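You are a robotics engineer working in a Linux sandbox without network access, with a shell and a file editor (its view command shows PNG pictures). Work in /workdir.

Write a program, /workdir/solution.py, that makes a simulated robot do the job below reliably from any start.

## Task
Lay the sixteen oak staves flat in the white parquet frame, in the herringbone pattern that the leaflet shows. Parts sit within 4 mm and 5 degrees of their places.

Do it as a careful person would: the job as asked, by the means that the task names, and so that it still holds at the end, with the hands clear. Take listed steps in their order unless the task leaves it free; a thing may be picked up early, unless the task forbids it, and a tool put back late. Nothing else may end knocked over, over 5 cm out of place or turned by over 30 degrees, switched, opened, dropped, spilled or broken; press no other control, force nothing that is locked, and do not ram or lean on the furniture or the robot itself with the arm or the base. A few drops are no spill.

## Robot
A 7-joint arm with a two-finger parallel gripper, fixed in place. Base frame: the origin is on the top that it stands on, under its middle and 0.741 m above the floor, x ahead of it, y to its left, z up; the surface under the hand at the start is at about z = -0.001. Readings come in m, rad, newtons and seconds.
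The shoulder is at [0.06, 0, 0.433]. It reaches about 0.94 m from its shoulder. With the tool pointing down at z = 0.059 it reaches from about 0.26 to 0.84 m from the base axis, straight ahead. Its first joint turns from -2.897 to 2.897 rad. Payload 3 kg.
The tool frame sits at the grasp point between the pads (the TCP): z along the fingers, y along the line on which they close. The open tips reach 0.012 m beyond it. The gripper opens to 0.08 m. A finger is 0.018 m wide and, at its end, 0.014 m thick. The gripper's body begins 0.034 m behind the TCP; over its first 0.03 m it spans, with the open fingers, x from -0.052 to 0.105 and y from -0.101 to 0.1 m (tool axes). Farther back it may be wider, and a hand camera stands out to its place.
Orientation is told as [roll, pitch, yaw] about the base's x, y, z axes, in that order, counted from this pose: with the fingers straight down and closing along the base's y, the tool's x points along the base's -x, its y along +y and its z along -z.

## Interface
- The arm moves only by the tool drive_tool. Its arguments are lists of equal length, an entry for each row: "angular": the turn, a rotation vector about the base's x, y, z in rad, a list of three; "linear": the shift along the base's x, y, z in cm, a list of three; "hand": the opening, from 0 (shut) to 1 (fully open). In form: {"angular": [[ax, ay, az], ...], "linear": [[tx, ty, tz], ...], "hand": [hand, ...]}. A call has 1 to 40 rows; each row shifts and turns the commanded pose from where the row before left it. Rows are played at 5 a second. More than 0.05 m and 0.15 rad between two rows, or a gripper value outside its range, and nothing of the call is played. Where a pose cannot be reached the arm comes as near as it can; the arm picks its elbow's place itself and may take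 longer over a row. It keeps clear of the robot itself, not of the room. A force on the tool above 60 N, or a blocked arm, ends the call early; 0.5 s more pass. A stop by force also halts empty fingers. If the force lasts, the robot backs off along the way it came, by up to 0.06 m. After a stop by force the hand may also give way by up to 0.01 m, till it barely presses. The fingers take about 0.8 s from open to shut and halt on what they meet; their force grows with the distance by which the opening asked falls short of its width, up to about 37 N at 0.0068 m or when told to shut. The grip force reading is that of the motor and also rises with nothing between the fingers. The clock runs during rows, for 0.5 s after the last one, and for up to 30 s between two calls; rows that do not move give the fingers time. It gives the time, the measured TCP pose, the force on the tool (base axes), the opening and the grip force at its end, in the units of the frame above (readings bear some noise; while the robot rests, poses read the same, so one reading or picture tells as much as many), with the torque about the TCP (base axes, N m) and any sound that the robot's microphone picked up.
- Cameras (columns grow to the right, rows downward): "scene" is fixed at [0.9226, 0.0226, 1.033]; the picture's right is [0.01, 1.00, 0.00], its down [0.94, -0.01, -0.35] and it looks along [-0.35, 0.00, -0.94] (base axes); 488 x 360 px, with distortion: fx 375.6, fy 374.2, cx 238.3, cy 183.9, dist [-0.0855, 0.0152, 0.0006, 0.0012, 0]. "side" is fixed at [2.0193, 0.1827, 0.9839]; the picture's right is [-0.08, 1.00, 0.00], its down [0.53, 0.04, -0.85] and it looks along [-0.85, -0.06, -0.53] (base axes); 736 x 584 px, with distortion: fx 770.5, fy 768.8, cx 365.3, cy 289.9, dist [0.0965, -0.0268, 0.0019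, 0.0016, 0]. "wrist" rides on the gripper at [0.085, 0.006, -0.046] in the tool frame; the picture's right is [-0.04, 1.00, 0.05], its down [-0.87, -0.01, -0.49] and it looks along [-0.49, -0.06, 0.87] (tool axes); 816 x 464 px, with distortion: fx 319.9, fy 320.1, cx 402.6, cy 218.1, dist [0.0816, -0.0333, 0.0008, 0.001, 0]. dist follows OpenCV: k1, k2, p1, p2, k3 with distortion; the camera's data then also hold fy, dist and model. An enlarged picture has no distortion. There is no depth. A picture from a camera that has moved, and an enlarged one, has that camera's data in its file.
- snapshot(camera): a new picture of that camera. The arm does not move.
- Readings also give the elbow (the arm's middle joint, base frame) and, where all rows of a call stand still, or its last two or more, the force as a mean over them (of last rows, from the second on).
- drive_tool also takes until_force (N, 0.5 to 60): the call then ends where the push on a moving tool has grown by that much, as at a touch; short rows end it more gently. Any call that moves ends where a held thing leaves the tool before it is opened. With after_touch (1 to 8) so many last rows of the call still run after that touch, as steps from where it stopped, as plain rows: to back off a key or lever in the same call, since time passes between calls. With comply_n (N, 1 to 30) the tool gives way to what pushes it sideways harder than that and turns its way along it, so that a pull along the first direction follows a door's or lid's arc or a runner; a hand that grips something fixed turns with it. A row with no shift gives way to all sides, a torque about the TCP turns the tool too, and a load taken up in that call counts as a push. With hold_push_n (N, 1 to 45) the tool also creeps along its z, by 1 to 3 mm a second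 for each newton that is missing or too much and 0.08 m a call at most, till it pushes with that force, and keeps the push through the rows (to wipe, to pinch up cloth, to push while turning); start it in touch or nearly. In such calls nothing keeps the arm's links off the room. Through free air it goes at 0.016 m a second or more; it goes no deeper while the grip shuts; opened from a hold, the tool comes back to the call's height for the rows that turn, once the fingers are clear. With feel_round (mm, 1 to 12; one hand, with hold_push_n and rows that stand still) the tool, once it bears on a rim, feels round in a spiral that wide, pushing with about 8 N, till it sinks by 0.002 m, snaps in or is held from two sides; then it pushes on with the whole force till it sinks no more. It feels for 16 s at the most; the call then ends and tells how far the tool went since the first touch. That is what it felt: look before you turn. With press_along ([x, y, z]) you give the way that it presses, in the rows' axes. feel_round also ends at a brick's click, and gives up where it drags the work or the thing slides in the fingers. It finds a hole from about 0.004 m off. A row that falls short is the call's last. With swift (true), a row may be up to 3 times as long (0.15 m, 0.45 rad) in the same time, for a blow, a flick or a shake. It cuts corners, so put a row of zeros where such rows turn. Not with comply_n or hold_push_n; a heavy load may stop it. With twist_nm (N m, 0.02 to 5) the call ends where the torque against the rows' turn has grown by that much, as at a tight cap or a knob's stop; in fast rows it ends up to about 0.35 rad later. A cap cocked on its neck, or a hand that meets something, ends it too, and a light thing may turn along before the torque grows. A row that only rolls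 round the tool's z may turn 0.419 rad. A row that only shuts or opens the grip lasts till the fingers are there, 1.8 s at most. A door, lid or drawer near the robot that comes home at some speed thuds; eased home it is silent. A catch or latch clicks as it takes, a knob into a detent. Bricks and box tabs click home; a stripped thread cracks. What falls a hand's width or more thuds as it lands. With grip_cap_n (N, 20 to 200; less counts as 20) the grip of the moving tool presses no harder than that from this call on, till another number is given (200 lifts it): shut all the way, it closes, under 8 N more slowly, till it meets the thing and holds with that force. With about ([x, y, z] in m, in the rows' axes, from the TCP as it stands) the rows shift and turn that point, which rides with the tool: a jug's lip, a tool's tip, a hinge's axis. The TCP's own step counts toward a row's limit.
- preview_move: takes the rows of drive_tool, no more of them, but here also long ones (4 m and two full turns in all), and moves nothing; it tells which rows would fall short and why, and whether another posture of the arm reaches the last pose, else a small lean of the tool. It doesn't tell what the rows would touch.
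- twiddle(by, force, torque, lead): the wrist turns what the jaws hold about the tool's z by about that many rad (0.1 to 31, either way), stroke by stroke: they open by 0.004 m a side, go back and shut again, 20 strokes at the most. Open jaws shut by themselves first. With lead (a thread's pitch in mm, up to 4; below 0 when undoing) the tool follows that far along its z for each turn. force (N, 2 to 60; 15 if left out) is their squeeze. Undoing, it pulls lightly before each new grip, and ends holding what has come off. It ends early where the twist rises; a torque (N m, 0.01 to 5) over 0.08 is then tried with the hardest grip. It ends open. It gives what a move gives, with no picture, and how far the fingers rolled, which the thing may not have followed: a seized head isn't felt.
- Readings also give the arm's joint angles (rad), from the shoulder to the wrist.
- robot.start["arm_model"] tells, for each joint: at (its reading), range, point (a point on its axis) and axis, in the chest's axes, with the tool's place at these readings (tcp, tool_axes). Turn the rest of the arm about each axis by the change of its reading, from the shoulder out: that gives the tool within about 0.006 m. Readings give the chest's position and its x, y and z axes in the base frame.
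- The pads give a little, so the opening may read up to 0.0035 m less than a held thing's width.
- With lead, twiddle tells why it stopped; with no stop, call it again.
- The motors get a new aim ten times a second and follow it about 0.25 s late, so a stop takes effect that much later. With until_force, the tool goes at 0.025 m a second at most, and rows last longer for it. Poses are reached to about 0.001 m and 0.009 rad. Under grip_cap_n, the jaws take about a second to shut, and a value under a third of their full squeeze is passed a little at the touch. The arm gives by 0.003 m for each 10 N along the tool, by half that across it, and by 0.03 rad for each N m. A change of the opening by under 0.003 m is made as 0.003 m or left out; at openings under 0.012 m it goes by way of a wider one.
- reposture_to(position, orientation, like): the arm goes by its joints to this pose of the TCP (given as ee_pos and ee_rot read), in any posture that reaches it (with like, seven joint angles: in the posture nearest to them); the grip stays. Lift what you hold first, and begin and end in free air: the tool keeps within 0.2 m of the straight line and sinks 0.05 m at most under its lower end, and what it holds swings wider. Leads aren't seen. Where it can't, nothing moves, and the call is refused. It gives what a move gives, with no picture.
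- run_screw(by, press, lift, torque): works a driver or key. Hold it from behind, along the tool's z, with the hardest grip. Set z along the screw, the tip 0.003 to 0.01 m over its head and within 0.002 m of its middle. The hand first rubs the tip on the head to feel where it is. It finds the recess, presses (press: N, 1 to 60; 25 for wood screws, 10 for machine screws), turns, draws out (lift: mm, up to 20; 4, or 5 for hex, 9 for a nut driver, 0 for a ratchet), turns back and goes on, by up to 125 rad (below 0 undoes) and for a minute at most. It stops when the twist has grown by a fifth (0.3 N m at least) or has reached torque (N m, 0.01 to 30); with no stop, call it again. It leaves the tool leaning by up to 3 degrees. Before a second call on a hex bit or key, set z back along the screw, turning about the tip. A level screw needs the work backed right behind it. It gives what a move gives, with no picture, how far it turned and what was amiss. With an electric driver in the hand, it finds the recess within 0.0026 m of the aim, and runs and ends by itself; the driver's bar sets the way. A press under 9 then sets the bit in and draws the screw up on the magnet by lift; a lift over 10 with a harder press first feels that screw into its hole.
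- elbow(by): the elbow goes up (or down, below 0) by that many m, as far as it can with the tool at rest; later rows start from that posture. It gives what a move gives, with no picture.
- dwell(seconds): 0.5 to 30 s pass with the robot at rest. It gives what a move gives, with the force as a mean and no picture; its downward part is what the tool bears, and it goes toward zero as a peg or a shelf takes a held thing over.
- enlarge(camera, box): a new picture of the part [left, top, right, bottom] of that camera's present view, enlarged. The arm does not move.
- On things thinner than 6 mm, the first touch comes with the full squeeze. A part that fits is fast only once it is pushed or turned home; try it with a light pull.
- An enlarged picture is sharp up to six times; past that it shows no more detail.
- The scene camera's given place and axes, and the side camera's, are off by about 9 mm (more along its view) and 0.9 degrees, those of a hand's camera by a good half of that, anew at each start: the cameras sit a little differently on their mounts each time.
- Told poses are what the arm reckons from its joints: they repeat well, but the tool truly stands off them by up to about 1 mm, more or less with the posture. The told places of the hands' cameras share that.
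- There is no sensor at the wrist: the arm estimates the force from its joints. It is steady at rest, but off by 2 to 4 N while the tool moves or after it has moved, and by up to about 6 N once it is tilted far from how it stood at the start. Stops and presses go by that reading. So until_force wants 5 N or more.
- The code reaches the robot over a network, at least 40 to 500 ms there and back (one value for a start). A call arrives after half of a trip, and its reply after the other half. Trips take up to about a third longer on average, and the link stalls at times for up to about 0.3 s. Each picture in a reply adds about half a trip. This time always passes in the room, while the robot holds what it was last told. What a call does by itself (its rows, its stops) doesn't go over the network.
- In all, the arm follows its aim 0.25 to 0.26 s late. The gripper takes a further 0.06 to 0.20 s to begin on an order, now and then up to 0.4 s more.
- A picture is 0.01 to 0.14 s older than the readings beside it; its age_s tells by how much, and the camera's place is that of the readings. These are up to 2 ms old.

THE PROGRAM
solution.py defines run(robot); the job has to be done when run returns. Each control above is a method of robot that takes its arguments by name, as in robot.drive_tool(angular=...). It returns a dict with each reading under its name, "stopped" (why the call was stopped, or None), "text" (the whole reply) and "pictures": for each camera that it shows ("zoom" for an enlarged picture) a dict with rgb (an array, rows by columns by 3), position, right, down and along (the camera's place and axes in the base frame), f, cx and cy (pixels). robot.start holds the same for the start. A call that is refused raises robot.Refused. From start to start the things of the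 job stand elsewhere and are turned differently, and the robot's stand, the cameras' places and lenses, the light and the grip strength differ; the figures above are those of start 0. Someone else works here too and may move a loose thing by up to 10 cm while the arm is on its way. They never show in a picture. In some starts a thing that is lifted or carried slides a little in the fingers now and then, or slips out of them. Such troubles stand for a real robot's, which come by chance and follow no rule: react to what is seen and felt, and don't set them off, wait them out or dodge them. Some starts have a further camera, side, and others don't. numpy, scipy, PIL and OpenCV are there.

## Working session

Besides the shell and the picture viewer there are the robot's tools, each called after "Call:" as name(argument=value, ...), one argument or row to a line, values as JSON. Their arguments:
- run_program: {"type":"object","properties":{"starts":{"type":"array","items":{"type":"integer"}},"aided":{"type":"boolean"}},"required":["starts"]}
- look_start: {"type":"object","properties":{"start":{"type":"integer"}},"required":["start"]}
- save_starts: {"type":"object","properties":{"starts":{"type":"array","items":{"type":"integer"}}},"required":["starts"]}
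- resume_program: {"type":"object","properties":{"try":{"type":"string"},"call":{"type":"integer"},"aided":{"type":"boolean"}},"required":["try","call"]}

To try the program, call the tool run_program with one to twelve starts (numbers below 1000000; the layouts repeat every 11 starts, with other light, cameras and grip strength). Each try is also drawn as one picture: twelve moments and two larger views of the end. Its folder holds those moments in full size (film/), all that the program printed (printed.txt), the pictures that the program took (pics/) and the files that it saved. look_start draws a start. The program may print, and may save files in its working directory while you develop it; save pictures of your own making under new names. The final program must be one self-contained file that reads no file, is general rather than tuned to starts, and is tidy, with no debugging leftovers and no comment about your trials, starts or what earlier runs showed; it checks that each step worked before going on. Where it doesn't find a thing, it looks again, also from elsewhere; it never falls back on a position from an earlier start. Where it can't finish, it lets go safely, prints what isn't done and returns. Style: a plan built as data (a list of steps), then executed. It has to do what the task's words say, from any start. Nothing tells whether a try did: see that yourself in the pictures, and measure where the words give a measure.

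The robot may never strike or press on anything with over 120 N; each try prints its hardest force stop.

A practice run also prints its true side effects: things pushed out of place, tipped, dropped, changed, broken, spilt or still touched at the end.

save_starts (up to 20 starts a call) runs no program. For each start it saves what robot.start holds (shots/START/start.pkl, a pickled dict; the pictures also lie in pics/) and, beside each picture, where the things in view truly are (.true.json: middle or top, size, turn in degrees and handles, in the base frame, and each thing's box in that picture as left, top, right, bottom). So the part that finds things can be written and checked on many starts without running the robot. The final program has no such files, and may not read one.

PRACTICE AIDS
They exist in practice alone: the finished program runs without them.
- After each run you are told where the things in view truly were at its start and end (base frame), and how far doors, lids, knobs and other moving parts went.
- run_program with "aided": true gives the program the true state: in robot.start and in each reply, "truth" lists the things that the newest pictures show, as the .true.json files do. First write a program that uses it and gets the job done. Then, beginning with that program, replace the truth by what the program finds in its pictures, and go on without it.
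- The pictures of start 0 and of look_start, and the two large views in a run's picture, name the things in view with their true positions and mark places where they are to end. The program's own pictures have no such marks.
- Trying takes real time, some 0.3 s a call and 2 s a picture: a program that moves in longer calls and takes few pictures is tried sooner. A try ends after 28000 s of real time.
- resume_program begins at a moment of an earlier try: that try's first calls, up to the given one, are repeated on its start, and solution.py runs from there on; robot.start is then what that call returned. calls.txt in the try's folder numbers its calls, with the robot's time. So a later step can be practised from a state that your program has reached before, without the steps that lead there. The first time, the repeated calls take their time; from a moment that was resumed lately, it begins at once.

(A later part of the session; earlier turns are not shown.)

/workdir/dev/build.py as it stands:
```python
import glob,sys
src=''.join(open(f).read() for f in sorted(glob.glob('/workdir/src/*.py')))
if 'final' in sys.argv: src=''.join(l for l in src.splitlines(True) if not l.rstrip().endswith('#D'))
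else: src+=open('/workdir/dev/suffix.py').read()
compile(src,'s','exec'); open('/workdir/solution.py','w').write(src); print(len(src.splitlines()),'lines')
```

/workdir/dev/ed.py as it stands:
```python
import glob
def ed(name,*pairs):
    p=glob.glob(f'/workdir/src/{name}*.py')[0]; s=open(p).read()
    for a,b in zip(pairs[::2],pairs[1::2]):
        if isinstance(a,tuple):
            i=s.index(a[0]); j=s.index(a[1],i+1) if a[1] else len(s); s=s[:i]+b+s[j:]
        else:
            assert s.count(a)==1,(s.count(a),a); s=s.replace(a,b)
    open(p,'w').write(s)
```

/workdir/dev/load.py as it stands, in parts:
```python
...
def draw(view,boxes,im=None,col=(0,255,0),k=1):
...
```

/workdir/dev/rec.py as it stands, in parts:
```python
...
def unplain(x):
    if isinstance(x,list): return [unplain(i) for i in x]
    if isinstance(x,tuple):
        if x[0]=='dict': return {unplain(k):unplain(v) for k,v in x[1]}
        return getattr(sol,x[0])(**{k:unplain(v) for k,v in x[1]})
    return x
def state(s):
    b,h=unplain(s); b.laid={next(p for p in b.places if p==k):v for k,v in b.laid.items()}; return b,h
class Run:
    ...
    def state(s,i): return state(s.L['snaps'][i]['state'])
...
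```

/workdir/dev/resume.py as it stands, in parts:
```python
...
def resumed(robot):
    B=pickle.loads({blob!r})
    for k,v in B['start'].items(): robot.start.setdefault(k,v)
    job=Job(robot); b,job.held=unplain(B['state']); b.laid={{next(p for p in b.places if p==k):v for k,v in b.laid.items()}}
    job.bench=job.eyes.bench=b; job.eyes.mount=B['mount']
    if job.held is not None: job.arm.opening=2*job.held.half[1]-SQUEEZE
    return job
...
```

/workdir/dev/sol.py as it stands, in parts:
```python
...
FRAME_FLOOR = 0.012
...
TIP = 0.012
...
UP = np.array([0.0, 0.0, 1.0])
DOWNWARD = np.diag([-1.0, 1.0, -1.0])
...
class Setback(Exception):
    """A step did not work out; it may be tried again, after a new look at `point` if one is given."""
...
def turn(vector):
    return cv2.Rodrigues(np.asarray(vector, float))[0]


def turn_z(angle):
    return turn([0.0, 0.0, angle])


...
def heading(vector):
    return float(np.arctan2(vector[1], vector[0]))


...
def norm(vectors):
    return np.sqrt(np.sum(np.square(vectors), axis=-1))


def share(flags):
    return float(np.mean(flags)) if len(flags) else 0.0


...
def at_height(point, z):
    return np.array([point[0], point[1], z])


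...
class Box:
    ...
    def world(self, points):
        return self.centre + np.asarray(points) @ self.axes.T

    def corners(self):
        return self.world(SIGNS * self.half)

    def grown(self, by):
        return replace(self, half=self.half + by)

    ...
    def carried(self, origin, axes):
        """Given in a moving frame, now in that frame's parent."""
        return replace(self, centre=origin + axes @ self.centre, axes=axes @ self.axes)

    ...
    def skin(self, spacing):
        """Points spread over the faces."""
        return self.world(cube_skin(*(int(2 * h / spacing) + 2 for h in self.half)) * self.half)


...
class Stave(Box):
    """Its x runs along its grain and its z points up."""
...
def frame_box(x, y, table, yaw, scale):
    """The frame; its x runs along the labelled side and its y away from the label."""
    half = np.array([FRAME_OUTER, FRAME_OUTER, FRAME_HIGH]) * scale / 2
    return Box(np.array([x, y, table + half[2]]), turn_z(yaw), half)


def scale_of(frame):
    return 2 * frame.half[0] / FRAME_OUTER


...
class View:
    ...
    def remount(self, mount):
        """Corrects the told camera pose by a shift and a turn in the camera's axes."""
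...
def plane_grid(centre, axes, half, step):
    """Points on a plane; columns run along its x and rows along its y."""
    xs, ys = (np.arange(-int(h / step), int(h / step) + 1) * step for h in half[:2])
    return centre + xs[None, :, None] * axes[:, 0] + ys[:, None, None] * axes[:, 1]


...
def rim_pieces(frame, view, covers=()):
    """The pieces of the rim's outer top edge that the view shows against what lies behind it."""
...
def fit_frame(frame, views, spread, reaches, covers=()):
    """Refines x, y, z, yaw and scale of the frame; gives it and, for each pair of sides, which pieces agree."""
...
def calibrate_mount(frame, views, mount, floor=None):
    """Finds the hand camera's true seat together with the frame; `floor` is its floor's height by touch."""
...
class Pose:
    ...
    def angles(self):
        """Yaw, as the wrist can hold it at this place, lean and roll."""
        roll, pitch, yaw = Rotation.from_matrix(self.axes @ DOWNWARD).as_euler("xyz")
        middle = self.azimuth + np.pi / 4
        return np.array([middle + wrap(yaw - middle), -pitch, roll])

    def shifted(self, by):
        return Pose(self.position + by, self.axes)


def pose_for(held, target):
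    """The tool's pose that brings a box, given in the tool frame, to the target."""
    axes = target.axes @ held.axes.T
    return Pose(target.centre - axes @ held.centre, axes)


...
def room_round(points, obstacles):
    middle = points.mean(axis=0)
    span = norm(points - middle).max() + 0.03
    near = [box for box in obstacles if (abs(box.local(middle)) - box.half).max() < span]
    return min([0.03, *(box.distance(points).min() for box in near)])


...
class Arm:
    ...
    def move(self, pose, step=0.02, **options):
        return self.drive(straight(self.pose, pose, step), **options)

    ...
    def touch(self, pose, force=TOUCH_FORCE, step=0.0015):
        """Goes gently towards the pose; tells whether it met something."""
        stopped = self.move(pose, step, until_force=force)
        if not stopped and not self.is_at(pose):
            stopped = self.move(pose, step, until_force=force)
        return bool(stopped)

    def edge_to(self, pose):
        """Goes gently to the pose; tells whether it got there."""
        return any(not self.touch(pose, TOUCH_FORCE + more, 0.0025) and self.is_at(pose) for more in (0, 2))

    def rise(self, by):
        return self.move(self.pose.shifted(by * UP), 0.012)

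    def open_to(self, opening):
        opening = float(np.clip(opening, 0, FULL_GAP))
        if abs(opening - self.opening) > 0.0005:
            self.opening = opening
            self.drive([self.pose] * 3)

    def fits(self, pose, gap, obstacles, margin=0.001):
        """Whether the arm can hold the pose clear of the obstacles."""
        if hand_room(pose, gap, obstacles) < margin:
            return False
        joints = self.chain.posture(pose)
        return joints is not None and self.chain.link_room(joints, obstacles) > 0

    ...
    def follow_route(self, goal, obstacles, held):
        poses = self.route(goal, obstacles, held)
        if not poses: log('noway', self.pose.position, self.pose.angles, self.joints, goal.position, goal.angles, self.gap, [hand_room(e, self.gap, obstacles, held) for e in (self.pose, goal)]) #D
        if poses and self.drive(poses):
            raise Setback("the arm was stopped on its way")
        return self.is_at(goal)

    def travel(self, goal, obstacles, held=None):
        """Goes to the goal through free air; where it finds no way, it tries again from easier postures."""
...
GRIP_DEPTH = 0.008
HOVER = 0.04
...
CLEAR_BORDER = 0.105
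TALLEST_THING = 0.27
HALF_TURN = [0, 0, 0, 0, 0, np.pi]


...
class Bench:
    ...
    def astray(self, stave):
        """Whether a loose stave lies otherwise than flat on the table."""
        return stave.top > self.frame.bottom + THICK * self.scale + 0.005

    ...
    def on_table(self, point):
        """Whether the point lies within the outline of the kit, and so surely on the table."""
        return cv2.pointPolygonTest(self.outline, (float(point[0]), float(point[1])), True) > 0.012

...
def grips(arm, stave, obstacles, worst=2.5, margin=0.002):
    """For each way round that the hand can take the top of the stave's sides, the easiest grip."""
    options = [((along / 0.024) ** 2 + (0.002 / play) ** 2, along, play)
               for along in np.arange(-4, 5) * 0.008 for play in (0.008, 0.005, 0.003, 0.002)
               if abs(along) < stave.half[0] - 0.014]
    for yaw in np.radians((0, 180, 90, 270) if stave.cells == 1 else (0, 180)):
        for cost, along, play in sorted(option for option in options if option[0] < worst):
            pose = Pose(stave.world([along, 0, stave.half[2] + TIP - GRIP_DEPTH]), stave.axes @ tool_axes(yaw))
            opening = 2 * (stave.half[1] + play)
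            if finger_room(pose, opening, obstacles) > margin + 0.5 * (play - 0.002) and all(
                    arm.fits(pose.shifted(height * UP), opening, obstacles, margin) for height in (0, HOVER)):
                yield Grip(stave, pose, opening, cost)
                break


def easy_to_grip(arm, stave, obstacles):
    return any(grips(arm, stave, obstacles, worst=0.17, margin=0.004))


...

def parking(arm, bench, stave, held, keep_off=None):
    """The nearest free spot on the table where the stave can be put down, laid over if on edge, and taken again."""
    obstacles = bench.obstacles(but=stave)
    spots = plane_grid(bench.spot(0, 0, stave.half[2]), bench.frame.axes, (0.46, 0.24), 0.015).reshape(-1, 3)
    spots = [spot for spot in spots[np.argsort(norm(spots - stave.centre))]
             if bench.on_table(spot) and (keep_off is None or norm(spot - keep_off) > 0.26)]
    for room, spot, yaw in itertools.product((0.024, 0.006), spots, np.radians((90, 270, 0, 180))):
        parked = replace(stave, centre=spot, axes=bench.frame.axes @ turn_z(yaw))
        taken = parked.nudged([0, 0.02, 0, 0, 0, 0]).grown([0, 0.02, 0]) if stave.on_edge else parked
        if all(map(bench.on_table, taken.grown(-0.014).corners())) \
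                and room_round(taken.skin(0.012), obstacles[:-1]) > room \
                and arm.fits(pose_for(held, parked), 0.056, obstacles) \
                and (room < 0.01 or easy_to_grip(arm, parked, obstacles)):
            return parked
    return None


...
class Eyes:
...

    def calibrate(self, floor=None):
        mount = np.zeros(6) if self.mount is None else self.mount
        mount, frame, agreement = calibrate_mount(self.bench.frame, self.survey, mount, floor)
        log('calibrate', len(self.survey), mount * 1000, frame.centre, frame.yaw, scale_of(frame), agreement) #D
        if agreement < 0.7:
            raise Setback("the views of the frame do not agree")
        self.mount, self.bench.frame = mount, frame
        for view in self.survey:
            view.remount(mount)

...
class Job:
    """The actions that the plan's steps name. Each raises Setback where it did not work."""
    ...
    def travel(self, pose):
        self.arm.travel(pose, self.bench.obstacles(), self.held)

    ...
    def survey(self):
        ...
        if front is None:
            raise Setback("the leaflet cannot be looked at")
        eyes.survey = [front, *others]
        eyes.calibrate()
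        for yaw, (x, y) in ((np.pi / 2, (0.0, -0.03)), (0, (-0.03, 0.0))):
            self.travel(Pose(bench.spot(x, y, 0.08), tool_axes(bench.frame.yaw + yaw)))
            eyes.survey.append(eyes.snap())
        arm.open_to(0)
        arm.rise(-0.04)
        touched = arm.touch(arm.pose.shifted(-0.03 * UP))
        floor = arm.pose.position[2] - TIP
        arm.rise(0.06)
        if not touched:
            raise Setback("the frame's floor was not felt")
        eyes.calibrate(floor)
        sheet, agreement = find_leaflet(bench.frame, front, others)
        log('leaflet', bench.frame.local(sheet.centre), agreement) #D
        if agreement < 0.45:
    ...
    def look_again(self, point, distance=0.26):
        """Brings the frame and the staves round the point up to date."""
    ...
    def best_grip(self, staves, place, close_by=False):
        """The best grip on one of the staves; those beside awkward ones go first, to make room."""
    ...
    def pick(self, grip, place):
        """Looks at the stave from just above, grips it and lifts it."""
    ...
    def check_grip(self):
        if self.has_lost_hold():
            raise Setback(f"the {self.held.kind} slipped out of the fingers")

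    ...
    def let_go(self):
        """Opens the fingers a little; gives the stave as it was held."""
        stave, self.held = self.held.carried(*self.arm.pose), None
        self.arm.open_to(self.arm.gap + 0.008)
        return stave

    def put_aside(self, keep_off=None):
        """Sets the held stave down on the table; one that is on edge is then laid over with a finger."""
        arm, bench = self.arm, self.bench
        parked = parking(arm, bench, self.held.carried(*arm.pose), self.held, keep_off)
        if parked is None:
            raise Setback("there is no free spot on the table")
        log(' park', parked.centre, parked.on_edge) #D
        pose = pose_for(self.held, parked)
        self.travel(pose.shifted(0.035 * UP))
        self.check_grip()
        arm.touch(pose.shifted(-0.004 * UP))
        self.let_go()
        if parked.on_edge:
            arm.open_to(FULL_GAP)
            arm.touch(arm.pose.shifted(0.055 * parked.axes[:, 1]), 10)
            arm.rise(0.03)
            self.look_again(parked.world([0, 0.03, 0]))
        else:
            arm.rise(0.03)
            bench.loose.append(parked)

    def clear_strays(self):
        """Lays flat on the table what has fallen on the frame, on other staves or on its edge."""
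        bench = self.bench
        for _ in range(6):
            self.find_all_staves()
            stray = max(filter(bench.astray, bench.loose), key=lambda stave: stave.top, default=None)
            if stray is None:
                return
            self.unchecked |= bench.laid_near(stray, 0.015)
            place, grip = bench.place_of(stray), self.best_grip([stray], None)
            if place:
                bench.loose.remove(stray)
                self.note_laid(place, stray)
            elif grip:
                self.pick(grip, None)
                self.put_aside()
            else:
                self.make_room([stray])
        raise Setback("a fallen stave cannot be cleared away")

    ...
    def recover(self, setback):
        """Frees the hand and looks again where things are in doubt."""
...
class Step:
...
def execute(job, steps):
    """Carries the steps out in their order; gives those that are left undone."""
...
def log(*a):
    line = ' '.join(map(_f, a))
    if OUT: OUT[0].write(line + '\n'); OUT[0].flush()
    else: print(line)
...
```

```bash
cd /workdir/dev && cat > p1.py <<'EOF'
from ed import ed
ed('b_', ('def calibrate_mount', '    scale = scale_of(frame)\n    level'), '''def calibrate_mount(frame, views, mount, floor=None):
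    """Finds the hand camera's true seat together with the frame, and how well the worst view agrees with them.

    `floor` is the height of the frame's floor by touch.
    """
    chosen = []

    def frame_of(values):
        x, y, level, yaw, scale = values[6:]
        return frame_box(x, y, level - FRAME_FLOOR * scale, yaw, scale)

    def pieces_of(values, _):
        chosen.clear()
        for view in views:
            view.remount(values[:6])
            chosen.append((view, rim_pieces(frame_of(values), view, [box.grown(0.004) for box in view.fingers])))

        def model(trial):
            box = frame_of(trial)
            for view in views:
                view.remount(trial[:6])
            return [(view, box.world(pieces * box.half)) for view, pieces in chosen if len(pieces)]

        return model

''',
'''    return values[:6], frame_of(values), share(agree)
''', '''    by_view = np.split(agree, np.cumsum([len(pieces) for _, pieces in chosen]))
    log('  views', *(f'{a.sum()}/{len(a)}' for a in by_view)) #D
    return values[:6], frame_of(values), min((share(part) for part in by_view if len(part) >= 10), default=0.0)
''')
EOF
python3 p1.py && python3 build.py && cat load.py | head -20 && cat > t30.py <<'EOF'
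from rec import *
for d in sorted(glob.glob('/workdir/runs/01[4578]_start*')):
    if not glob.glob(d+'/log.pkl'): continue
    r=Run(d.split('/')[-1])
    n=[int(l.split()[1]) for l in open(d+'/out.txt') if l.startswith('calibrate')]
    if len(n)<2: continue
    n=n[1]
    fr=unplain(dict(r.L['snaps'][n]['state'][0][1])['frame'])
    print(d.split('/')[-1],end='')
    calibrate_mount(fr,[r.view(i) for i in range(n)],r.L['snaps'][n]['mount'],fr.bottom+FRAME_FLOOR*scale_of(fr))
EOF
python3 t30.py
```

```text
2286 lines
import glob,pickle,sys,time
src=''.join(open(f).read() for f in sorted(glob.glob('/workdir/src/*.py')))
src+=open('/workdir/dev/suffix.py').read()
if open('/workdir/dev/sol.py').read()!=src: open('/workdir/dev/sol.py','w').write(src)
from sol import *
from mont import mont
np.set_printoptions(precision=4,suppress=True,linewidth=200)
def survey(s):
    L=pickle.load(open(glob.glob(f'/workdir/runs/00[67]_start{s}/log.pkl')[0],'rb'))
    V=[View(l['pic'],(np.array(l['pos']),Rotation.from_euler('xyz',l['rot']).as_matrix()@DOWNWARD,l['gap'])) for l in L[:-1]]
    return V,L[-1]
def draw(view,boxes,im=None,col=(0,255,0),k=1):
    if im is None: im=cv2.resize(np.clip(view.rgb[:,:,::-1]*1.2,0,255).astype(np.uint8),None,fx=k,fy=k,interpolation=cv2.INTER_CUBIC)
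    for b in boxes:
        P,F=box_outline(b.half,.01,0); e=b.local(view.eye)/b.half
        P=P[((F@e)>1).any(1)]
        u,ok=view.project(b.world(P*b.half))
        for (p,q),o in zip(((u+.5)*k-.5)*16,ok.all(1)):
            if o: cv2.line(im,tuple(p.astype(int)),tuple(q.astype(int)),col,1,cv2.LINE_AA,4)
    return im
014_start0  views 73/73 47/47 60/60 25/25 31/31 68/68 21/24 70/70 30/30 0/16 0/9 0/0
014_start2  views 56/56 51/51 60/60 27/27 39/39 38/38 55/55 54/54 40/40 34/34 22/26 0/0
014_start5  views 84/84 48/51 61/61 25/25 41/41 40/40 54/54 42/42 40/40 30/30 0/0
014_start6  views 76/76 49/49 60/60 27/27 35/35 40/40 55/55 37/37 35/35 28/28 0/0
014_start7Traceback (most recent call last):
  File "/workdir/dev/t30.py", line 10, in <module>
    calibrate_mount(fr,[r.view(i) for i in range(n)],r.L['snaps'][n]['mount'],fr.bottom+FRAME_FLOOR*scale_of(fr))
                                                                              ^^^^^^^^^
AttributeError: 'NoneType' object has no attribute 'bottom'
```

```bash
cd /workdir/dev && sed -i 's/^    print(d.split/    if fr is None: continue\n    print(d.split/' t30.py && python3 t30.py | tail -n +5 | python3 -c "
import sys
for l in sys.stdin:
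    w=l.split(); print(w[0], len(w)-3, [x for x in w[2:] if x!='0/0' and eval(x)<0.9])"; grep -E "calib|SETB" ../runs/014_start7/out.txt | head -6
```

```text
014_start9 10 []
015_start0 11 []
015_start12 10 []
015_start14 11 []
015_start15 11 ['13/23']
015_start19 11 ['34/55']
015_start21 11 ['57/76', '49/55']
015_start5 10 ['2/24']
017_start15 11 []
017_start21 11 ['49/56']
017_start24 11 []
017_start28 11 []
017_start29 10 []
017_start33 11 []
017_start38 10 []
018_start33 11 ['6/36', '5/28']
018_start37 11 ['16/32']
018_start38 10 []
018_start39 10 ['37/42', '33/38']
018_start41 10 []
018_start42 11 []
calibrate 8 [0.8 5.9 -1.5 -1.6 -4.1 -11.5] [0.459 0.179 0.006] 1.01 0.936 1
calibrate 10 [0.8 5.4 -1.0 -2.0 -4.3 -10.9] [0.459 0.179 0.005] 1.01 0.935 1
SETBACK the leaflet is not to be seen 53.1 10 None
calibrate 8 [1.1 5.8 -1.4 -1.9 -4.6 -11.6] [0.459 0.179 0.006] 1.01 0.935 1
calibrate 10 [1.0 5.4 -1.3 -2.4 -4.7 -11.1] [0.459 0.179 0.005] 1.01 0.935 1
SETBACK the arm was stopped on its way 639 54 stopped in row 5: the held thing left the tool; the commanded pose is now the measured one
```

```bash
cd /workdir/dev && python3 t30.py | grep -E "015_start(15|19|5) |018_start37" ; grep -E "SETB" ../runs/015_start5/out.txt ../runs/018_start37/out.txt ../runs/015_start15/out.txt| head -5 | cut -c1-150; cat > t31.py <<'EOF'
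from rec import *
ims=[]
for name in ('015_start15','015_start19','015_start5','018_start37'):
    r=Run(name); d=r.dir
    n=[int(l.split()[1]) for l in open(d+'/out.txt') if l.startswith('calibrate')][1]
    fr=unplain(dict(r.L['snaps'][n]['state'][0][1])['frame'])
    V=[r.view(i) for i in range(n)]; sc=[]
    for v in V:
        v.remount(r.L['snaps'][n]['mount']); _,w=fit_frame(fr,[v],[1e-5]*5,(.002,)); sc.append(share(np.concatenate(w)))
    v=V[np.argmin(sc)]; ims.append(cv2.resize(draw(v,[fr]),(560,320)))
cv2.imwrite('/workdir/view/m.png',np.vstack([np.hstack(ims[:2]),np.hstack(ims[2:])]))
EOF
python3 t31.py
```

```text
015_start15  views 79/79 56/56 72/72 33/33 39/39 79/79 57/57 69/69 43/43 26/26 13/23 0/0
015_start19  views 84/84 53/54 65/65 28/29 40/40 41/41 56/56 34/55 42/42 34/34 25/25 0/0
015_start5  views 84/84 50/50 61/61 2/24 41/41 41/41 55/55 42/42 38/38 28/28 0/0
018_start37  views 56/56 51/51 67/67 24/24 37/37 42/42 58/58 57/57 41/41 16/32 29/29 0/0
../runs/015_start5/out.txt:SETBACK the square dark stave slipped out of the fingers 330 32 stopped in row 4: the held thing left the tool; the command
../runs/015_start5/out.txt:SETBACK the square dark stave does not lie flat in its place 908 70 None
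../runs/015_start15/out.txt:SETBACK the leaflet's drawing cannot be read 83.7 35 None
../runs/015_start15/out.txt:SETBACK the leaflet's drawing cannot be read 108 59 None
../runs/015_start15/out.txt:SETBACK the leaflet's drawing cannot be read 132 83 None
```

View /workdir/view/m.png

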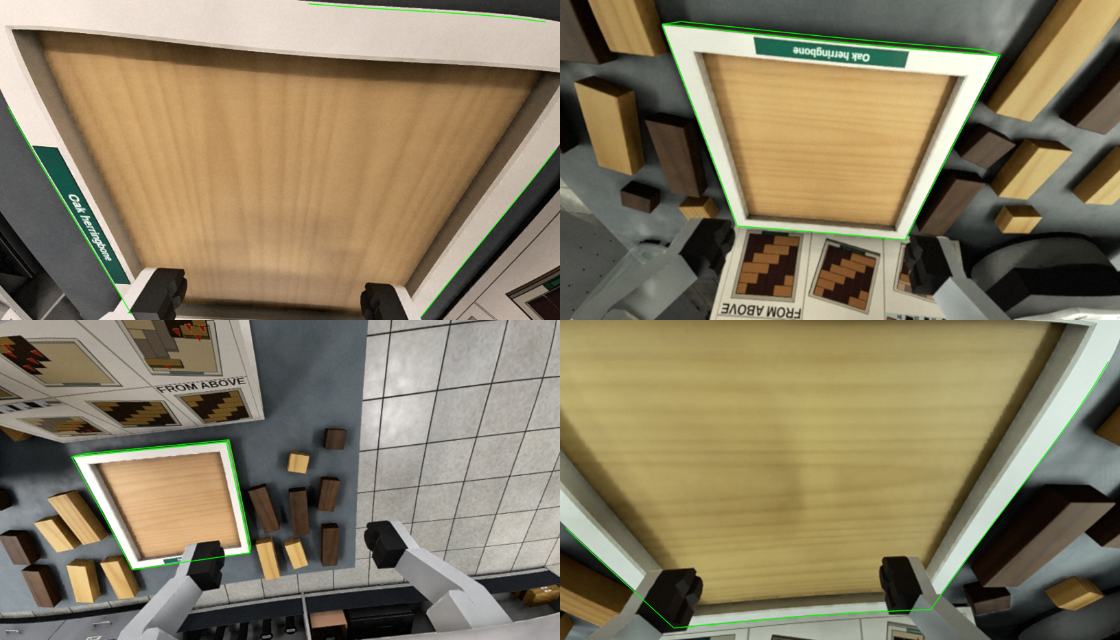

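```bash
cd /workdir/dev && cat > p2.py <<'EOF'
from ed import ed
ed('b_', '''    """Finds the hand camera's true seat together with the frame, and how well the worst view agrees with them.

    `floor` is the height of the frame's floor by touch.
    """
''', '''    """Finds the hand camera's true seat together with the frame; also gives, for each view, which pieces agree.

    `floor` is the height of the frame's floor by touch.
    """
''', ('    by_view = np.split', None), '''    return values[:6], frame_of(values), np.split(agree, np.cumsum([len(pieces) for _, pieces in chosen[:-1]]))


''')
ed('g_', ('    def calibrate(self', '        self.mount, self.bench.frame = mount'), '''    def calibrate(self, floor=None):
        """Fits camera and frame to the survey; where its last views disagree, the frame has been moved meanwhile."""
        mount = np.zeros(6) if self.mount is None else self.mount
        mount, frame, agree = calibrate_mount(self.bench.frame, self.survey, mount, floor)
        log('calibrate', len(self.survey), mount * 1000, frame.centre, frame.yaw, scale_of(frame), *(f'{a.sum()}/{len(a)}' for a in agree)) #D
        if share(np.concatenate(agree)) < 0.7 or share(np.concatenate(agree[-2:])) < 0.35:
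            raise Setback("the views of the frame do not agree")
''')
ed('e_', '''            raise Setback("the arm was stopped on its way")''',
 '''            raise Setback(f"the arm was {self.reading['stopped'].split(';')[0]}")''')
ed('f_', '''TALLEST_THING = 0.27
''', '''TALLEST_THING = 0.27
TOPPLING_LEAN = 0.6
''',
'''    for yaw in np.radians((0, 180, 90, 270) if stave.cells == 1 else (0, 180)):''',
'''    for yaw in np.radians((0, 180, 90, 270) if stave.cells == 1 and not stave.on_edge else (0, 180)):''',
('def parking(', None), '''def at_rest(stave):
    """How a stave that is set down on the table comes to lie; one on edge falls to the side that it leans to."""
    if not stave.on_edge:
        return stave
    long, thin, wide = stave.half
    centre = at_height(stave.centre + wide * turn_z(heading(stave.axes[:, 2]))[:, 0], stave.bottom + thin)
    return replace(stave, centre=centre, axes=turn_z(stave.yaw), half=np.array([long, wide, thin]))


def parking(arm, bench, held, keep_off=None):
    """How to set the held stave down on a free spot of the table, near by, where it can be taken again.

    One that is held on edge is leant past its balance there.
    """
    stave, obstacles, yaw_now = held.carried(*arm.pose), bench.obstacles(), arm.pose.angles[0]
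    spots = [spot for spot in plane_grid(bench.spot(0, 0), bench.frame.axes, (0.46, 0.24), 0.015).reshape(-1, 3)
             if bench.on_table(spot) and (keep_off is None or norm(spot - keep_off) > 0.26)]
    turns = [bench.frame.axes @ turn_z(yaw) @ turn([lean, 0, 0]) for yaw in np.radians((0, 90, 180, 270))
             for lean in ((-TOPPLING_LEAN, TOPPLING_LEAN) if stave.on_edge else (0,))]
    options = [replace(stave, centre=spot + abs(axes[2]) @ stave.half * UP, axes=axes)
               for spot, axes in itertools.product(spots, turns)]
    options.sort(key=lambda parked: norm(parked.centre - stave.centre)
                 + 0.1 * abs(pose_for(held, parked).angles[0] - yaw_now))
    for room, parked in itertools.product((0.024, 0.006), options):
        lying, pose = at_rest(parked), pose_for(held, parked)
        if all(map(bench.on_table, lying.grown(-0.014).corners())) \\
                and all(room_round(box.skin(0.012), obstacles[:-1]) > room for box in (lying, parked)) \\
                and all(arm.fits(pose.shifted(up * UP), arm.gap + 0.016, obstacles, 0.004) for up in (0, HOVER)) \\
                and (room < 0.01 or easy_to_grip(arm, lying, obstacles)):
            return parked
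    return None


''')
ed('h_', '''        arm.rise(-0.04)
''', '''        arm.move(Pose(bench.spot(0, 0, 0.04), arm.pose.axes), 0.012)
''',
('    def put_aside(self', '    def clear_strays'), '''    def put_aside(self, keep_off=None):
        """Sets the held stave down flat on the table."""
        arm, bench = self.arm, self.bench
        parked = parking(arm, bench, self.held, keep_off)
        if parked is None:
            raise Setback("there is no free spot on the table")
        log(' park', parked.centre, parked.on_edge) #D
        pose = pose_for(self.held, parked)
        self.travel(pose.shifted(HOVER * UP))
        self.check_grip()
        arm.touch(pose.shifted(-0.004 * UP))
        self.let_go()
        arm.move(arm.pose.shifted(-0.025 * arm.pose.axes[:, 2]), 0.006)
        arm.rise(0.01)
        bench.loose.append(at_rest(parked))
        if parked.on_edge:
            self.look_again(bench.loose[-1].centre)

''')
EOF
python3 p2.py && python3 build.py && sed -n 195,206p ../runs/018_start33/out.txt | cut -c1-150
```

```text
2299 lines
  pic 54
  pic 55
  pic 56
 frame [0.318 0.403 -0.071] -0.0226 53/53 46/46
 stray short pale stave [0.392 -0.044 0.027] 1.46 0.297 True 0.838
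  pic 57
 see short pale stave [0.6 -0.2 1.3] [0.1 -2.0 -0.3] 0.9
 grip short pale stave [0.392 -0.044 0.029] 0.0625 -0.806 [-0.888 0.417 -0.014]
 park [0.338 -0.100 0.018] True
  pic 58
  pic 59
  pic 60
```

```bash
cd /workdir/dev && python3 - <<'EOF'
from ed import ed
ed('h_','''        bench.loose.append(at_rest(parked))
        if parked.on_edge:
            self.look_again(bench.loose[-1].centre)
''','''        if parked.on_edge:
            self.look_again(at_rest(parked).centre)
        else:
            bench.loose.append(parked)
''')
EOF
cat > x2.py <<'EOF'
def run(robot):
    job=resumed(robot)
    print(execute(job,[Step('clear',Job.clear_strays)]))
EOF
python3 resume.py 018_start33 57 x2.py
```

```text
call 333
```

Call:
resume_program(
  try="018_start33",
  call=333,
  aided=true,
)

```text
start 33: the program ran to its end; ended at 1056 s after 72 calls; force stops 0; side effects: stave was dropped, not set down; picture: runs/019_start33/film.png
truly, at the start (base frame, m): parquet frame middle [0.51, 0.067, 0.01], turned 50.0 degrees; short pale stave middle [0.293, -0.107, 0.01], turned 131.0 degrees; square pale stave middle [0.223, -0.038, 0.01], turned 132.0 degrees; long dark stave middle [0.57, 0.234, 0.01], turned 142.0 degrees; long dark stave middle [0.802, 0.146, 0.01], turned 136.0 degrees; long dark stave middle [0.844, 0.215, 0.01], turned 155.0 degrees; short dark stave middle [0.39, -0.211, 0.01], turned -55.0 degrees; square dark stave middle [0.582, 0.4, 0.01], turned 144.0 degrees; square pale stave middle [0.171, -0.076, 0.01], turned 137.0 degrees; short pale stave middle [0.232, -0.161, 0.01], turned 99.0 degrees; long pale stave middle [0.448, -0.182, 0.01], turned 110.0 degrees; long pale stave middle [0.696, 0.253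, 0.01], turned -30.0 degrees; long pale stave middle [0.724, 0.122, 0.01], turned -68.0 degrees; long pale stave middle [0.334, -0.013, 0.01], turned 127.0 degrees; square dark stave middle [0.657, 0.457, 0.01], turned 154.0 degrees; short dark stave middle [0.701, 0.338, 0.01], turned 148.0 degrees
truly, at the end (base frame, m): parquet frame middle [0.534, 0.05, 0.01], turned 52.0 degrees; short pale stave middle [0.414, 0.049, 0.021], turned 52.0 degrees; square pale stave middle [0.431, 0.012, 0.021], turned -128.0 degrees; long dark stave middle [0.478, 0.069, 0.021], turned 142.0 degrees; long dark stave middle [0.489, -0.034, 0.021], turned 142.0 degrees; long dark stave middle [0.844, 0.215, 0.01], turned 155.0 degrees; short dark stave middle [0.39, -0.211, 0.01], turned -55.0 degrees; square dark stave middle [0.582, 0.4, 0.01], turned 144.0 degrees; square pale stave middle [0.52, 0.179, 0.021], turned -129.0 degrees; short pale stave middle [0.538, 0.14, 0.021], turned 52.0 degrees; long pale stave middle [0.448, -0.182, 0.01], turned 110.0 degrees; long pale stave middle [0.696, 0.253, 0.01], turned -30.0 degrees; long pale stave middle [0.724, 0.122, 0.01], turned -68.0 degrees; long pale stave middle [0.334, -0.013, 0.01], turned 127.0 degrees; square dark stave middle [0.494, 0.15, 0.021], turned 142.0 degrees; short dark stave middle [0.486, 0.109, 0.021], turned 142.0 degrees
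While trying to clear: the short pale stave is not where it was.
[]
```

```bash
cd /workdir && cut -c1-150 runs/019_start33/out.txt | grep -v "^  pic" | head -40; sed -n 186,194p runs/018_start33/out.txt | cut -c1-170; ls runs/019_start33
```

```text
STEP clear 793 1
 see short pale stave [1.3 3.1 0.2] [-1.2 -2.3 -0.6] 0.2
 see short pale stave [-6.1 -9.1 4.5] [-4.6 -5.2 1.0] 0.1
SETBACK the short pale stave is not where it was 800 1 None
 frame [-0.132 0.315 0.069] -0.09 32/32 57/57
 stray short pale stave [0.429 0.019 0.041] 0.803 0.141 False 0.4
 frame [0.012 0.300 0.423] 0.082 53/53 51/51
 stray short pale stave [0.435 -0.186 0.037] 1.91 0.307 True 0.356
 frame [1.2 -0.1 -0.0] 0.011 1/1 51/51
 stray short pale stave [0.724 0.130 0.037] 1.92 0.132 False 0.419
 frame [-0.756 -0.309 0.103] 0.0907 16/16 41/41
 stray short pale stave [0.342 -0.023 0.035] 2.23 0.0706 False 0.453
 frame [-0.537 0.536 -0.194] -0.0734 22/22 32/32
 stray short pale stave [0.682 0.253 0.037] 2.59 0.19 False 0.381
 frame [1.0 -0.2 0.0] 0.0584 2/2 18/18
 frame [-0.000 0.315 -0.001] 0.00832 0/0 5/5
 frame [-0.702 -0.652 0.099] -0.12 93/93 27/27
 frame [-0.082 0.366 -0.030] 0.00725 91/91 67/67
 stray short pale stave [0.537 0.141 0.021] 0.897 0.013 False 0.986
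END 1.05e+03 83
  stroke True 1.09 [-3.0 2.5 3.7] 
 drag short pale stave [0.232 -0.160 0.010] [0.022 -0.028 0.000] [0.307 -0.055 0.001] 0
  pic 52
  route 125 22
  pic 53
 see short pale stave [-0.448 -0.600 0.000] [0.000 0.000 -0.653] 1
 grip short pale stave [0.253 -0.186 0.010] 0.0625 -0.858 [1.2 -0.2 -0.6]
STOP stopped in row 9: the held thing left the tool; the commanded pose is now the measured one [0.408 -0.009 0.067] [-0.0 0.5 0.0 2.8 0.0 -0.1 -1.3] [-1.3 0.3 0.7]
SETBACK the arm was stopped on its way 760 54 stopped in row 9: the held thing left the tool; the commanded pose is now the measured one
calls.txt
film
film.png
log.pkl
out.txt
pics
printed.txt
solution.py
```

View /workdir/runs/019_start33/film.png

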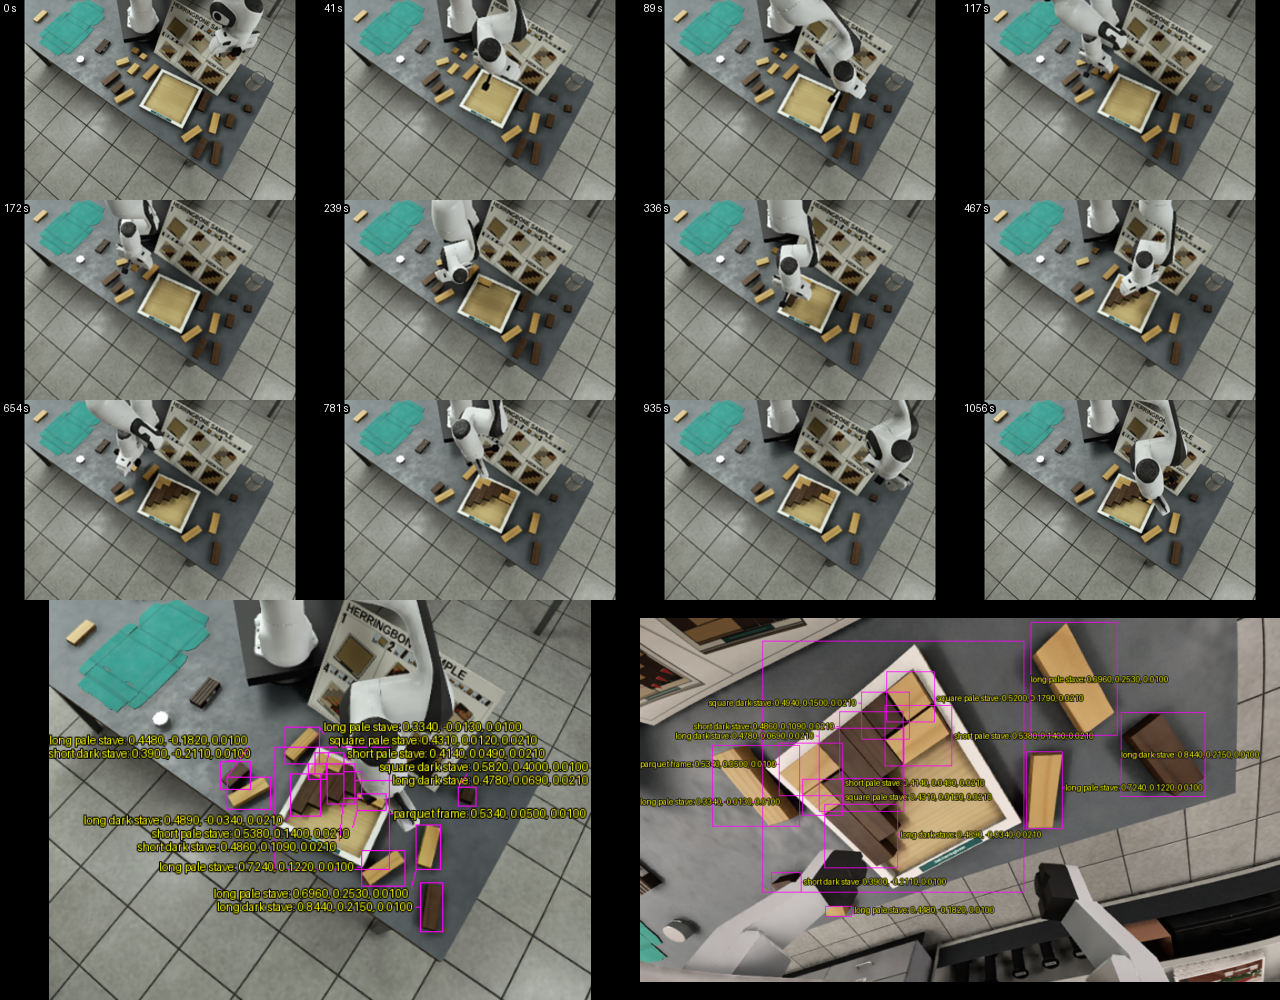

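```bash
cd /workdir/dev && grep -n -m3 -A1 "STEP lay" ../runs/018_start38/out.txt | head -3 && cat > x3.py <<'EOF'
def run(robot):
    job=resumed(robot); arm,b=job.arm,job.bench
    for cells,pale,over in ((2,True,.006),(3,False,.008),(1,True,.008),(1,False,.011),(3,True,.011),(2,False,.013)):
        try:
            g=job.best_grip([s for s in b.loose if s.cells==cells and s.pale==pale],None)
            if not g: print('nogrip'); continue
            job.pick(g,None); ob=b.obstacles(); ok=None
            for k,x,flip in itertools.product((0,1,3),(0,.04,-.04,.08,-.08),(0,np.pi)):
                ax=b.frame.axes@turn_z(k*np.pi/2)
                t=replace(job.held,centre=at_height(b.frame.centre+ax@[x,-b.frame.half[0]-over,0],b.frame.top+job.held.half[2]+.006),axes=ax@turn([.45,0,0])@turn_z(flip))
                land=replace(t,centre=at_height(t.centre-.015*ax[:,1],b.frame.bottom+.012),axes=ax)
                p=pose_for(job.held,t)
                if k and room_round(land.skin(.01),b.loose)>.008 and arm.fits(p,.08,ob[:-7]): ok=p; break
            if not ok: print('nospot'); job.put_aside(); continue
            job.travel(ok.shifted(.03*UP)); arm.move(ok); arm.open_to(.075); arm.rise(.04); job.held=None
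            job.look_again(land.centre); s=[s for s in b.loose if b.astray(s)]
            print(cells,[(x.on_edge,round(x.tilt,2)) for x in s],execute(job,[Step('clear',Job.clear_strays)]))
        except Setback as e: print('setback',e); job.recover(e)
EOF
python3 resume.py 018_start38 11 x3.py
```

```text
22:STEP lay the short pale stave at column 1, row 6 56.8 21
23-  pic 11
--
call 36
```

Call:
resume_program(
  try="018_start38",
  call=36,
)

```text
start 38: the program ran to its end; ended at 1373 s after 405 calls; force stops 0; side effects: stave is still touched; picture: runs/020_start38/film.png
truly, at the start (base frame, m): parquet frame middle [0.414, -0.203, 0.004], turned 2.0 degrees; short pale stave middle [0.148, -0.239, 0.003], turned 97.0 degrees; square pale stave middle [0.184, -0.004, 0.003], turned 120.0 degrees; long dark stave middle [0.771, -0.353, 0.003], turned -91.0 degrees; long dark stave middle [0.693, -0.243, 0.003], turned 92.0 degrees; long dark stave middle [0.036, -0.389, 0.003], turned 80.0 degrees; short dark stave middle [0.045, -0.268, 0.003], turned 83.0 degrees; square dark stave middle [0.056, -0.144, 0.003], turned 80.0 degrees; square pale stave middle [0.695, -0.115, 0.003], turned 77.0 degrees; short pale stave middle [0.681, -0.37, 0.003], turned 104.0 degrees; long pale stave middle [0.228, -0.386, 0.003], turned 89.0 degrees; long pale stave middle [0.14, -0.385, 0.003], turned 76.0 degrees; long pale stave middle [0.605, -0.38, 0.003], turned -84.0 degrees; long pale stave middle [0.206, -0.205, 0.003], turned 99.0 degrees; square dark stave middle [0.776, -0.069, 0.003], turned 83.0 degrees; short dark stave middle [0.764, -0.2, 0.003], turned 81.0 degrees
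truly, at the end (base frame, m): 
le.
While trying to clear: there is no free spot on the table.
3 [(np.True_, 0.02)] [Step(name='clear', action=<function Job.clear_strays at 0x7f5a2c378900>, arguments=())]
While trying to clear: there is no free spot on the table.
While trying to clear: there is no free spot on the table.
While trying to clear: there is no free spot on the table.
While trying to clear: there is no free spot on the table.
While trying to clear: there is no free spot on the table.
While trying to clear: there is no free spot on the table.
While trying to clear: there is no free spot on the table.
While trying to clear: there is no free spot on the table.
1 [(np.True_, 0.01)] [Step(name='clear', action=<function Job.clear_strays at 0x7f5a2c378900>, arguments=())]
While trying to clear: there is no free spot on the table.
While trying to clear: there is no free spot on the table.
While trying to clear: there is no free spot on the table.
While trying to clear: there is no free spot on the table.
While trying to clear: there is no free spot on the table.
While trying to clear: there is no free spot on the table.
While trying to clear: there is no free spot on the table.
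While trying to clear: there is no free spot on the table.
1 [(np.True_, 0.0)] [Step(name='clear', action=<function Job.clear_strays at 0x7f5a2c378900>, arguments=())]
While trying to clear: there is no free spot on the table.
While trying to clear: there is no free spot on the table.
While trying to clear: there is no free spot on the table.
While trying to clear: there is no free spot on the table.
While trying to clear: there is no free spot on the table.
While trying to clear: there is no free spot on the table.
While trying to clear: there is no free spot on the table.
While trying to clear: there is no free spot on the table.
3 [(np.True_, 0.01)] [Step(name='clear', action=<function Job.clear_strays at 0x7f5a2c378900>, arguments=())]
While trying to clear: there is no free spot on the table.
While trying to clear: there is no free spot on the table.
While trying to clear: there is no free spot on the table.
While trying to clear: there is no free spot on the table.
While trying to clear: there is no free spot on the table.
While trying to clear: there is no free spot on the table.
While trying to clear: there is no free spot on the table.
While trying to clear: there is no free spot on the table.
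2 [(np.True_, 0.02)] [Step(name='clear', action=<function Job.clear_strays at 0x7f5a2c378900>, arguments=())]
```

```bash
cd /workdir/dev && python3 build.py && cat > t32.py <<'EOF'
from rec import *
import multiprocessing as mp
def one(name):
    r=Run(name); i=next(int(b.split()[1]) for a,b in zip(open(r.dir+'/out.txt'),list(open(r.dir+'/out.txt'))[1:]) if a.startswith('STEP lay') and 'pic' in b)
    out=[]
    for lean in LEANS:
      sol.TOPPLING_LEAN=lean; res=''
      for cells in (1,2,3):
        b,_=r.state(i); arm=r.arm(i); st=max((s for s in b.loose if s.cells==cells),key=lambda s:-norm(s.centre)); b.loose.remove(st)
        h=st.half[[0,2,1]] if lean else st.half; arm.reading['finger_gap']=2*h[1]
        held=Stave(np.array([0,0,h[2]+TIP-GRIP_DEPTH]),DOWNWARD.copy(),h,cells,st.pale)
        t=time.process_time(); p=parking(arm,b,held)
        res+=f' {"-" if p is None else round(room_round(at_rest(p).skin(.012),b.obstacles()[:-1])*1000)}({time.process_time()-t:.0f}s)'
      out.append(f'{lean}:{res}')
    return name,out
LEANS=eval(sys.argv[1])
with mp.Pool(4) as P:
    for x in P.map(one,[d.split('/')[-1] for d in sorted(glob.glob('/workdir/runs/018_*'))]): print(*x)
EOF
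python3 t32.py "(0,.3,.4,.6)"; head -12 ../runs/020_start38/printed.txt | cut -c1-100; grep -c park ../runs/020_start38/out.txt
```

```text
2300 lines
018_start33 ['0: 30(0s) 30(1s) 30(0s)', '0.3: 30(1s) 27(2s) 30(1s)', '0.4: 30(1s) 27(2s) 30(1s)', '0.6: 30(1s) 15(4s) -(5s)']
018_start37 ['0: 24(1s) 14(1s) 25(0s)', '0.3: 24(1s) 12(2s) 28(1s)', '0.4: 24(1s) 12(3s) 28(1s)', '0.6: 24(1s) 7(3s) 12(3s)']
018_start38 ['0: 26(0s) 30(0s) 27(0s)', '0.3: 30(1s) 30(1s) 29(1s)', '0.4: 30(1s) 26(1s) 26(1s)', '0.6: 30(1s) 11(3s) 6(4s)']
018_start39 ['0: 29(0s) 25(0s) 28(0s)', '0.3: 29(1s) 25(1s) 25(1s)', '0.4: 29(1s) 25(1s) 25(1s)', '0.6: 30(1s) 25(1s) 15(3s)']
018_start41 ['0: 29(0s) 30(1s) 30(1s)', '0.3: 30(1s) 26(1s) 26(1s)', '0.4: 30(1s) 26(1s) 26(1s)', '0.6: 30(1s) 9(3s) -(4s)']
018_start42 ['0: 30(0s) 29(0s) 29(0s)', '0.3: 30(1s) 30(1s) 30(1s)', '0.4: 30(1s) 30(1s) 14(3s)', '0.6: 20(3s) -(5s) 10(3s)']
2 [(np.True_, 0.02)] []
While trying to clear: there is no free spot on the table.
While trying to clear: there is no free spot on the table.
While trying to clear: there is no free spot on the table.
While trying to clear: there is no free spot on the table.
While trying to clear: there is no free spot on the table.
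While trying to clear: there is no free spot on the table.
While trying to clear: there is no free spot on the table.
While trying to clear: there is no free spot on the table.
3 [(np.True_, 0.02)] [Step(name='clear', action=<function Job.clear_strays at 0x7f5a2c378900>, argum
While trying to clear: there is no free spot on the table.
While trying to clear: there is no free spot on the table.
4
```

```bash
cd /workdir/dev && python3 - <<'EOF'
from ed import ed
ed('f_','TOPPLING_LEAN = 0.6','TOPPLING_LEAN = 0.4',
('def at_rest(', '    stave, obstacles, yaw_now'), '''def toppling_nudge(stave):
    """The shift of the loosened fingers that takes a stave, leant on its edge, past its balance."""
    return turn_z(heading(stave.axes[:, 2])) @ [0.028, 0, 0.005] * stave.on_edge


def at_rest(stave):
    """How a stave that is set down on the table comes to lie; one on edge goes over to the side that it leans to."""
    if not stave.on_edge:
        return stave
    long, thin, wide = stave.half
    centre = at_height(stave.centre + wide * turn_z(heading(stave.axes[:, 2]))[:, 0], stave.bottom + thin)
    return replace(stave, centre=centre, axes=turn_z(stave.yaw), half=np.array([long, wide, thin]))


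def parking(arm, bench, held, keep_off=None):
    """How to set the held stave down, leant if on edge, on a free spot near by where it can be taken again."""
''',
'''        lying, pose = at_rest(parked), pose_for(held, parked)
''','''        lying, pose, shifts = at_rest(parked), pose_for(held, parked), (0, HOVER * UP, toppling_nudge(parked))
''',
'''arm.fits(pose.shifted(up * UP), arm.gap + 0.016, obstacles, 0.004) for up in (0, HOVER))''',
'''arm.fits(pose.shifted(shift), arm.gap + 0.016, obstacles, 0.003) for shift in shifts)''')
ed('h_','''        arm.move(arm.pose.shifted(-0.025 * arm.pose.axes[:, 2]), 0.006)
        arm.rise(0.01)
        if parked.on_edge:
            self.look_again(at_rest(parked).centre)
        else:
''','''        if parked.on_edge:
            arm.edge_to(arm.pose.shifted(toppling_nudge(parked)))
            arm.rise(0.03)
            self.look_again(at_rest(parked).centre)
        else:
            arm.rise(0.03)
''')
EOF
sed -i 's/execute(job,\[Step(.clear.,Job.clear_strays)\]))/len(execute(job,[Step("clear",Job.clear_strays)])))\n            if job.held is not None: break/' x3.py; python3 build.py; python3 t32.py "(.4,)"; python3 resume.py 018_start38 11 x3.py
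```

```text
2303 lines
018_start33 ['0.4: 30(1s) 27(2s) 30(1s)']
018_start37 ['0.4: 24(1s) 12(3s) 28(1s)']
018_start38 ['0.4: 30(1s) 26(1s) 26(1s)']
018_start39 ['0.4: 29(1s) 25(1s) 30(1s)']
018_start41 ['0.4: 30(1s) 26(1s) 26(1s)']
018_start42 ['0.4: 30(1s) 30(1s) 14(3s)']
call 36
```

Call:
resume_program(
  try="018_start38",
  call=36,
)

```text
start 38: the program ran to its end; ended at 311 s after 104 calls; force stops 0; side effects: none; picture: runs/021_start38/film.png
truly, at the start (base frame, m): parquet frame middle [0.414, -0.203, 0.004], turned 2.0 degrees; short pale stave middle [0.148, -0.239, 0.003], turned 97.0 degrees; square pale stave middle [0.184, -0.004, 0.003], turned 120.0 degrees; long dark stave middle [0.771, -0.353, 0.003], turned -91.0 degrees; long dark stave middle [0.693, -0.243, 0.003], turned 92.0 degrees; long dark stave middle [0.036, -0.389, 0.003], turned 80.0 degrees; short dark stave middle [0.045, -0.268, 0.003], turned 83.0 degrees; square dark stave middle [0.056, -0.144, 0.003], turned 80.0 degrees; square pale stave middle [0.695, -0.115, 0.003], turned 77.0 degrees; short pale stave middle [0.681, -0.37, 0.003], turned 104.0 degrees; long pale stave middle [0.228, -0.386, 0.003], turned 89.0 degrees; long pale stave middle [0.14, -0.385, 0.003], turned 76.0 degrees; long pale stave middle [0.605, -0.38, 0.003], turned -84.0 degrees; long pale stave middle [0.206, -0.205, 0.003], turned 99.0 degrees; square dark stave middle [0.776, -0.069, 0.003], turned 83.0 degrees; short dark stave middle [0.764, -0.2, 0.003], turned 81.0 degrees
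truly, at the end (base frame, m): 
2 [(np.True_, 0.01)] 0
nospot
1 [] 0
nospot
nospot
nospot
```

```bash
cd /workdir/dev && grep -E "park|stray|SETB|stock" ../runs/021_start38/out.txt | cut -c1-120; python3 - <<'EOF'
s=open('x3.py').read()
s=s.replace('((2,True,.006),(3,False,.008),(1,True,.008),(1,False,.011),(3,True,.011),(2,False,.013))','((3,False,.006),(1,True,.005),(1,False,.006),(3,True,.006),(1,True,.004),(2,False,.006))').replace('if k and room','if room').replace('(0,1,3)','(1,3,0)')
open('x3.py','w').write(s)
EOF
grep -n -m1 -A1 "STEP lay" ../runs/018_start42/out.txt; python3 resume.py 018_start42 12 x3.py
```

```text
 stray short pale stave [0.578 -0.114 0.014] 1.51 0.0102 True 0.969
 park [0.705 -0.373 0.016] True
 stray short pale stave [0.700 -0.375 0.004] 1.61 0.0216 False 0.967
 park [0.346 -0.399 0.004] False
 stray square pale stave [0.624 -0.118 0.003] 0.479 0.0255 False 0.989
 park [0.769 -0.071 0.004] False
 park [0.224 -0.388 0.004] False
 park [0.056 -0.274 0.004] False
22:STEP lay the short pale stave at column 1, row 6 60.7 22
23-  pic 12
call 40
```

Call:
resume_program(
  try="018_start42",
  call=40,
)

```text
start 42: the program ran to its end; ended at 487 s after 157 calls; force stops 0; side effects: none; picture: runs/022_start42/film.png
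truly, at the start (base frame, m): parquet frame middle [0.496, 0.107, 0.004], turned 52.0 degrees; short pale stave middle [0.325, -0.1, 0.003], turned 149.0 degrees; square pale stave middle [0.237, -0.071, 0.003], turned 141.0 degrees; long dark stave middle [0.277, 0.022, 0.003], turned 143.0 degrees; long dark stave middle [0.75, 0.243, 0.003], turned 127.0 degrees; long dark stave middle [0.712, 0.17, 0.003], turned -32.0 degrees; short dark stave middle [0.649, 0.315, 0.003], turned 121.0 degrees; square dark stave middle [0.583, 0.389, 0.003], turned 151.0 degrees; square pale stave middle [0.18, 0.023, 0.003], turned 143.0 degrees; short pale stave middle [0.248, -0.175, 0.003], turned 153.0 degrees; long pale stave middle [0.465, -0.126, 0.003], turned 143.0 degrees; long pale stave middle [0.408, -0.202, 0.003], turned 144.0 degrees; long pale stave middle [0.353, -0.276, 0.003], turned 159.0 degrees; long pale stave middle [0.831, 0.283, 0.003], turned -46.0 degrees; square dark stave middle [0.593, 0.48, 0.003], turned 154.0 degrees; short dark stave middle [0.724, 0.407, 0.003], turned 136.0 degrees
truly, at the end (base frame, m): 
3 [(np.True_, 0.02)] 0
nogrip
1 [(np.True_, 0.02)] 0
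setback the arm was stopped in row 7: the held thing left the tool
nogrip
2 [(np.True_, 0.0), (np.True_, 0.01)] 0
```

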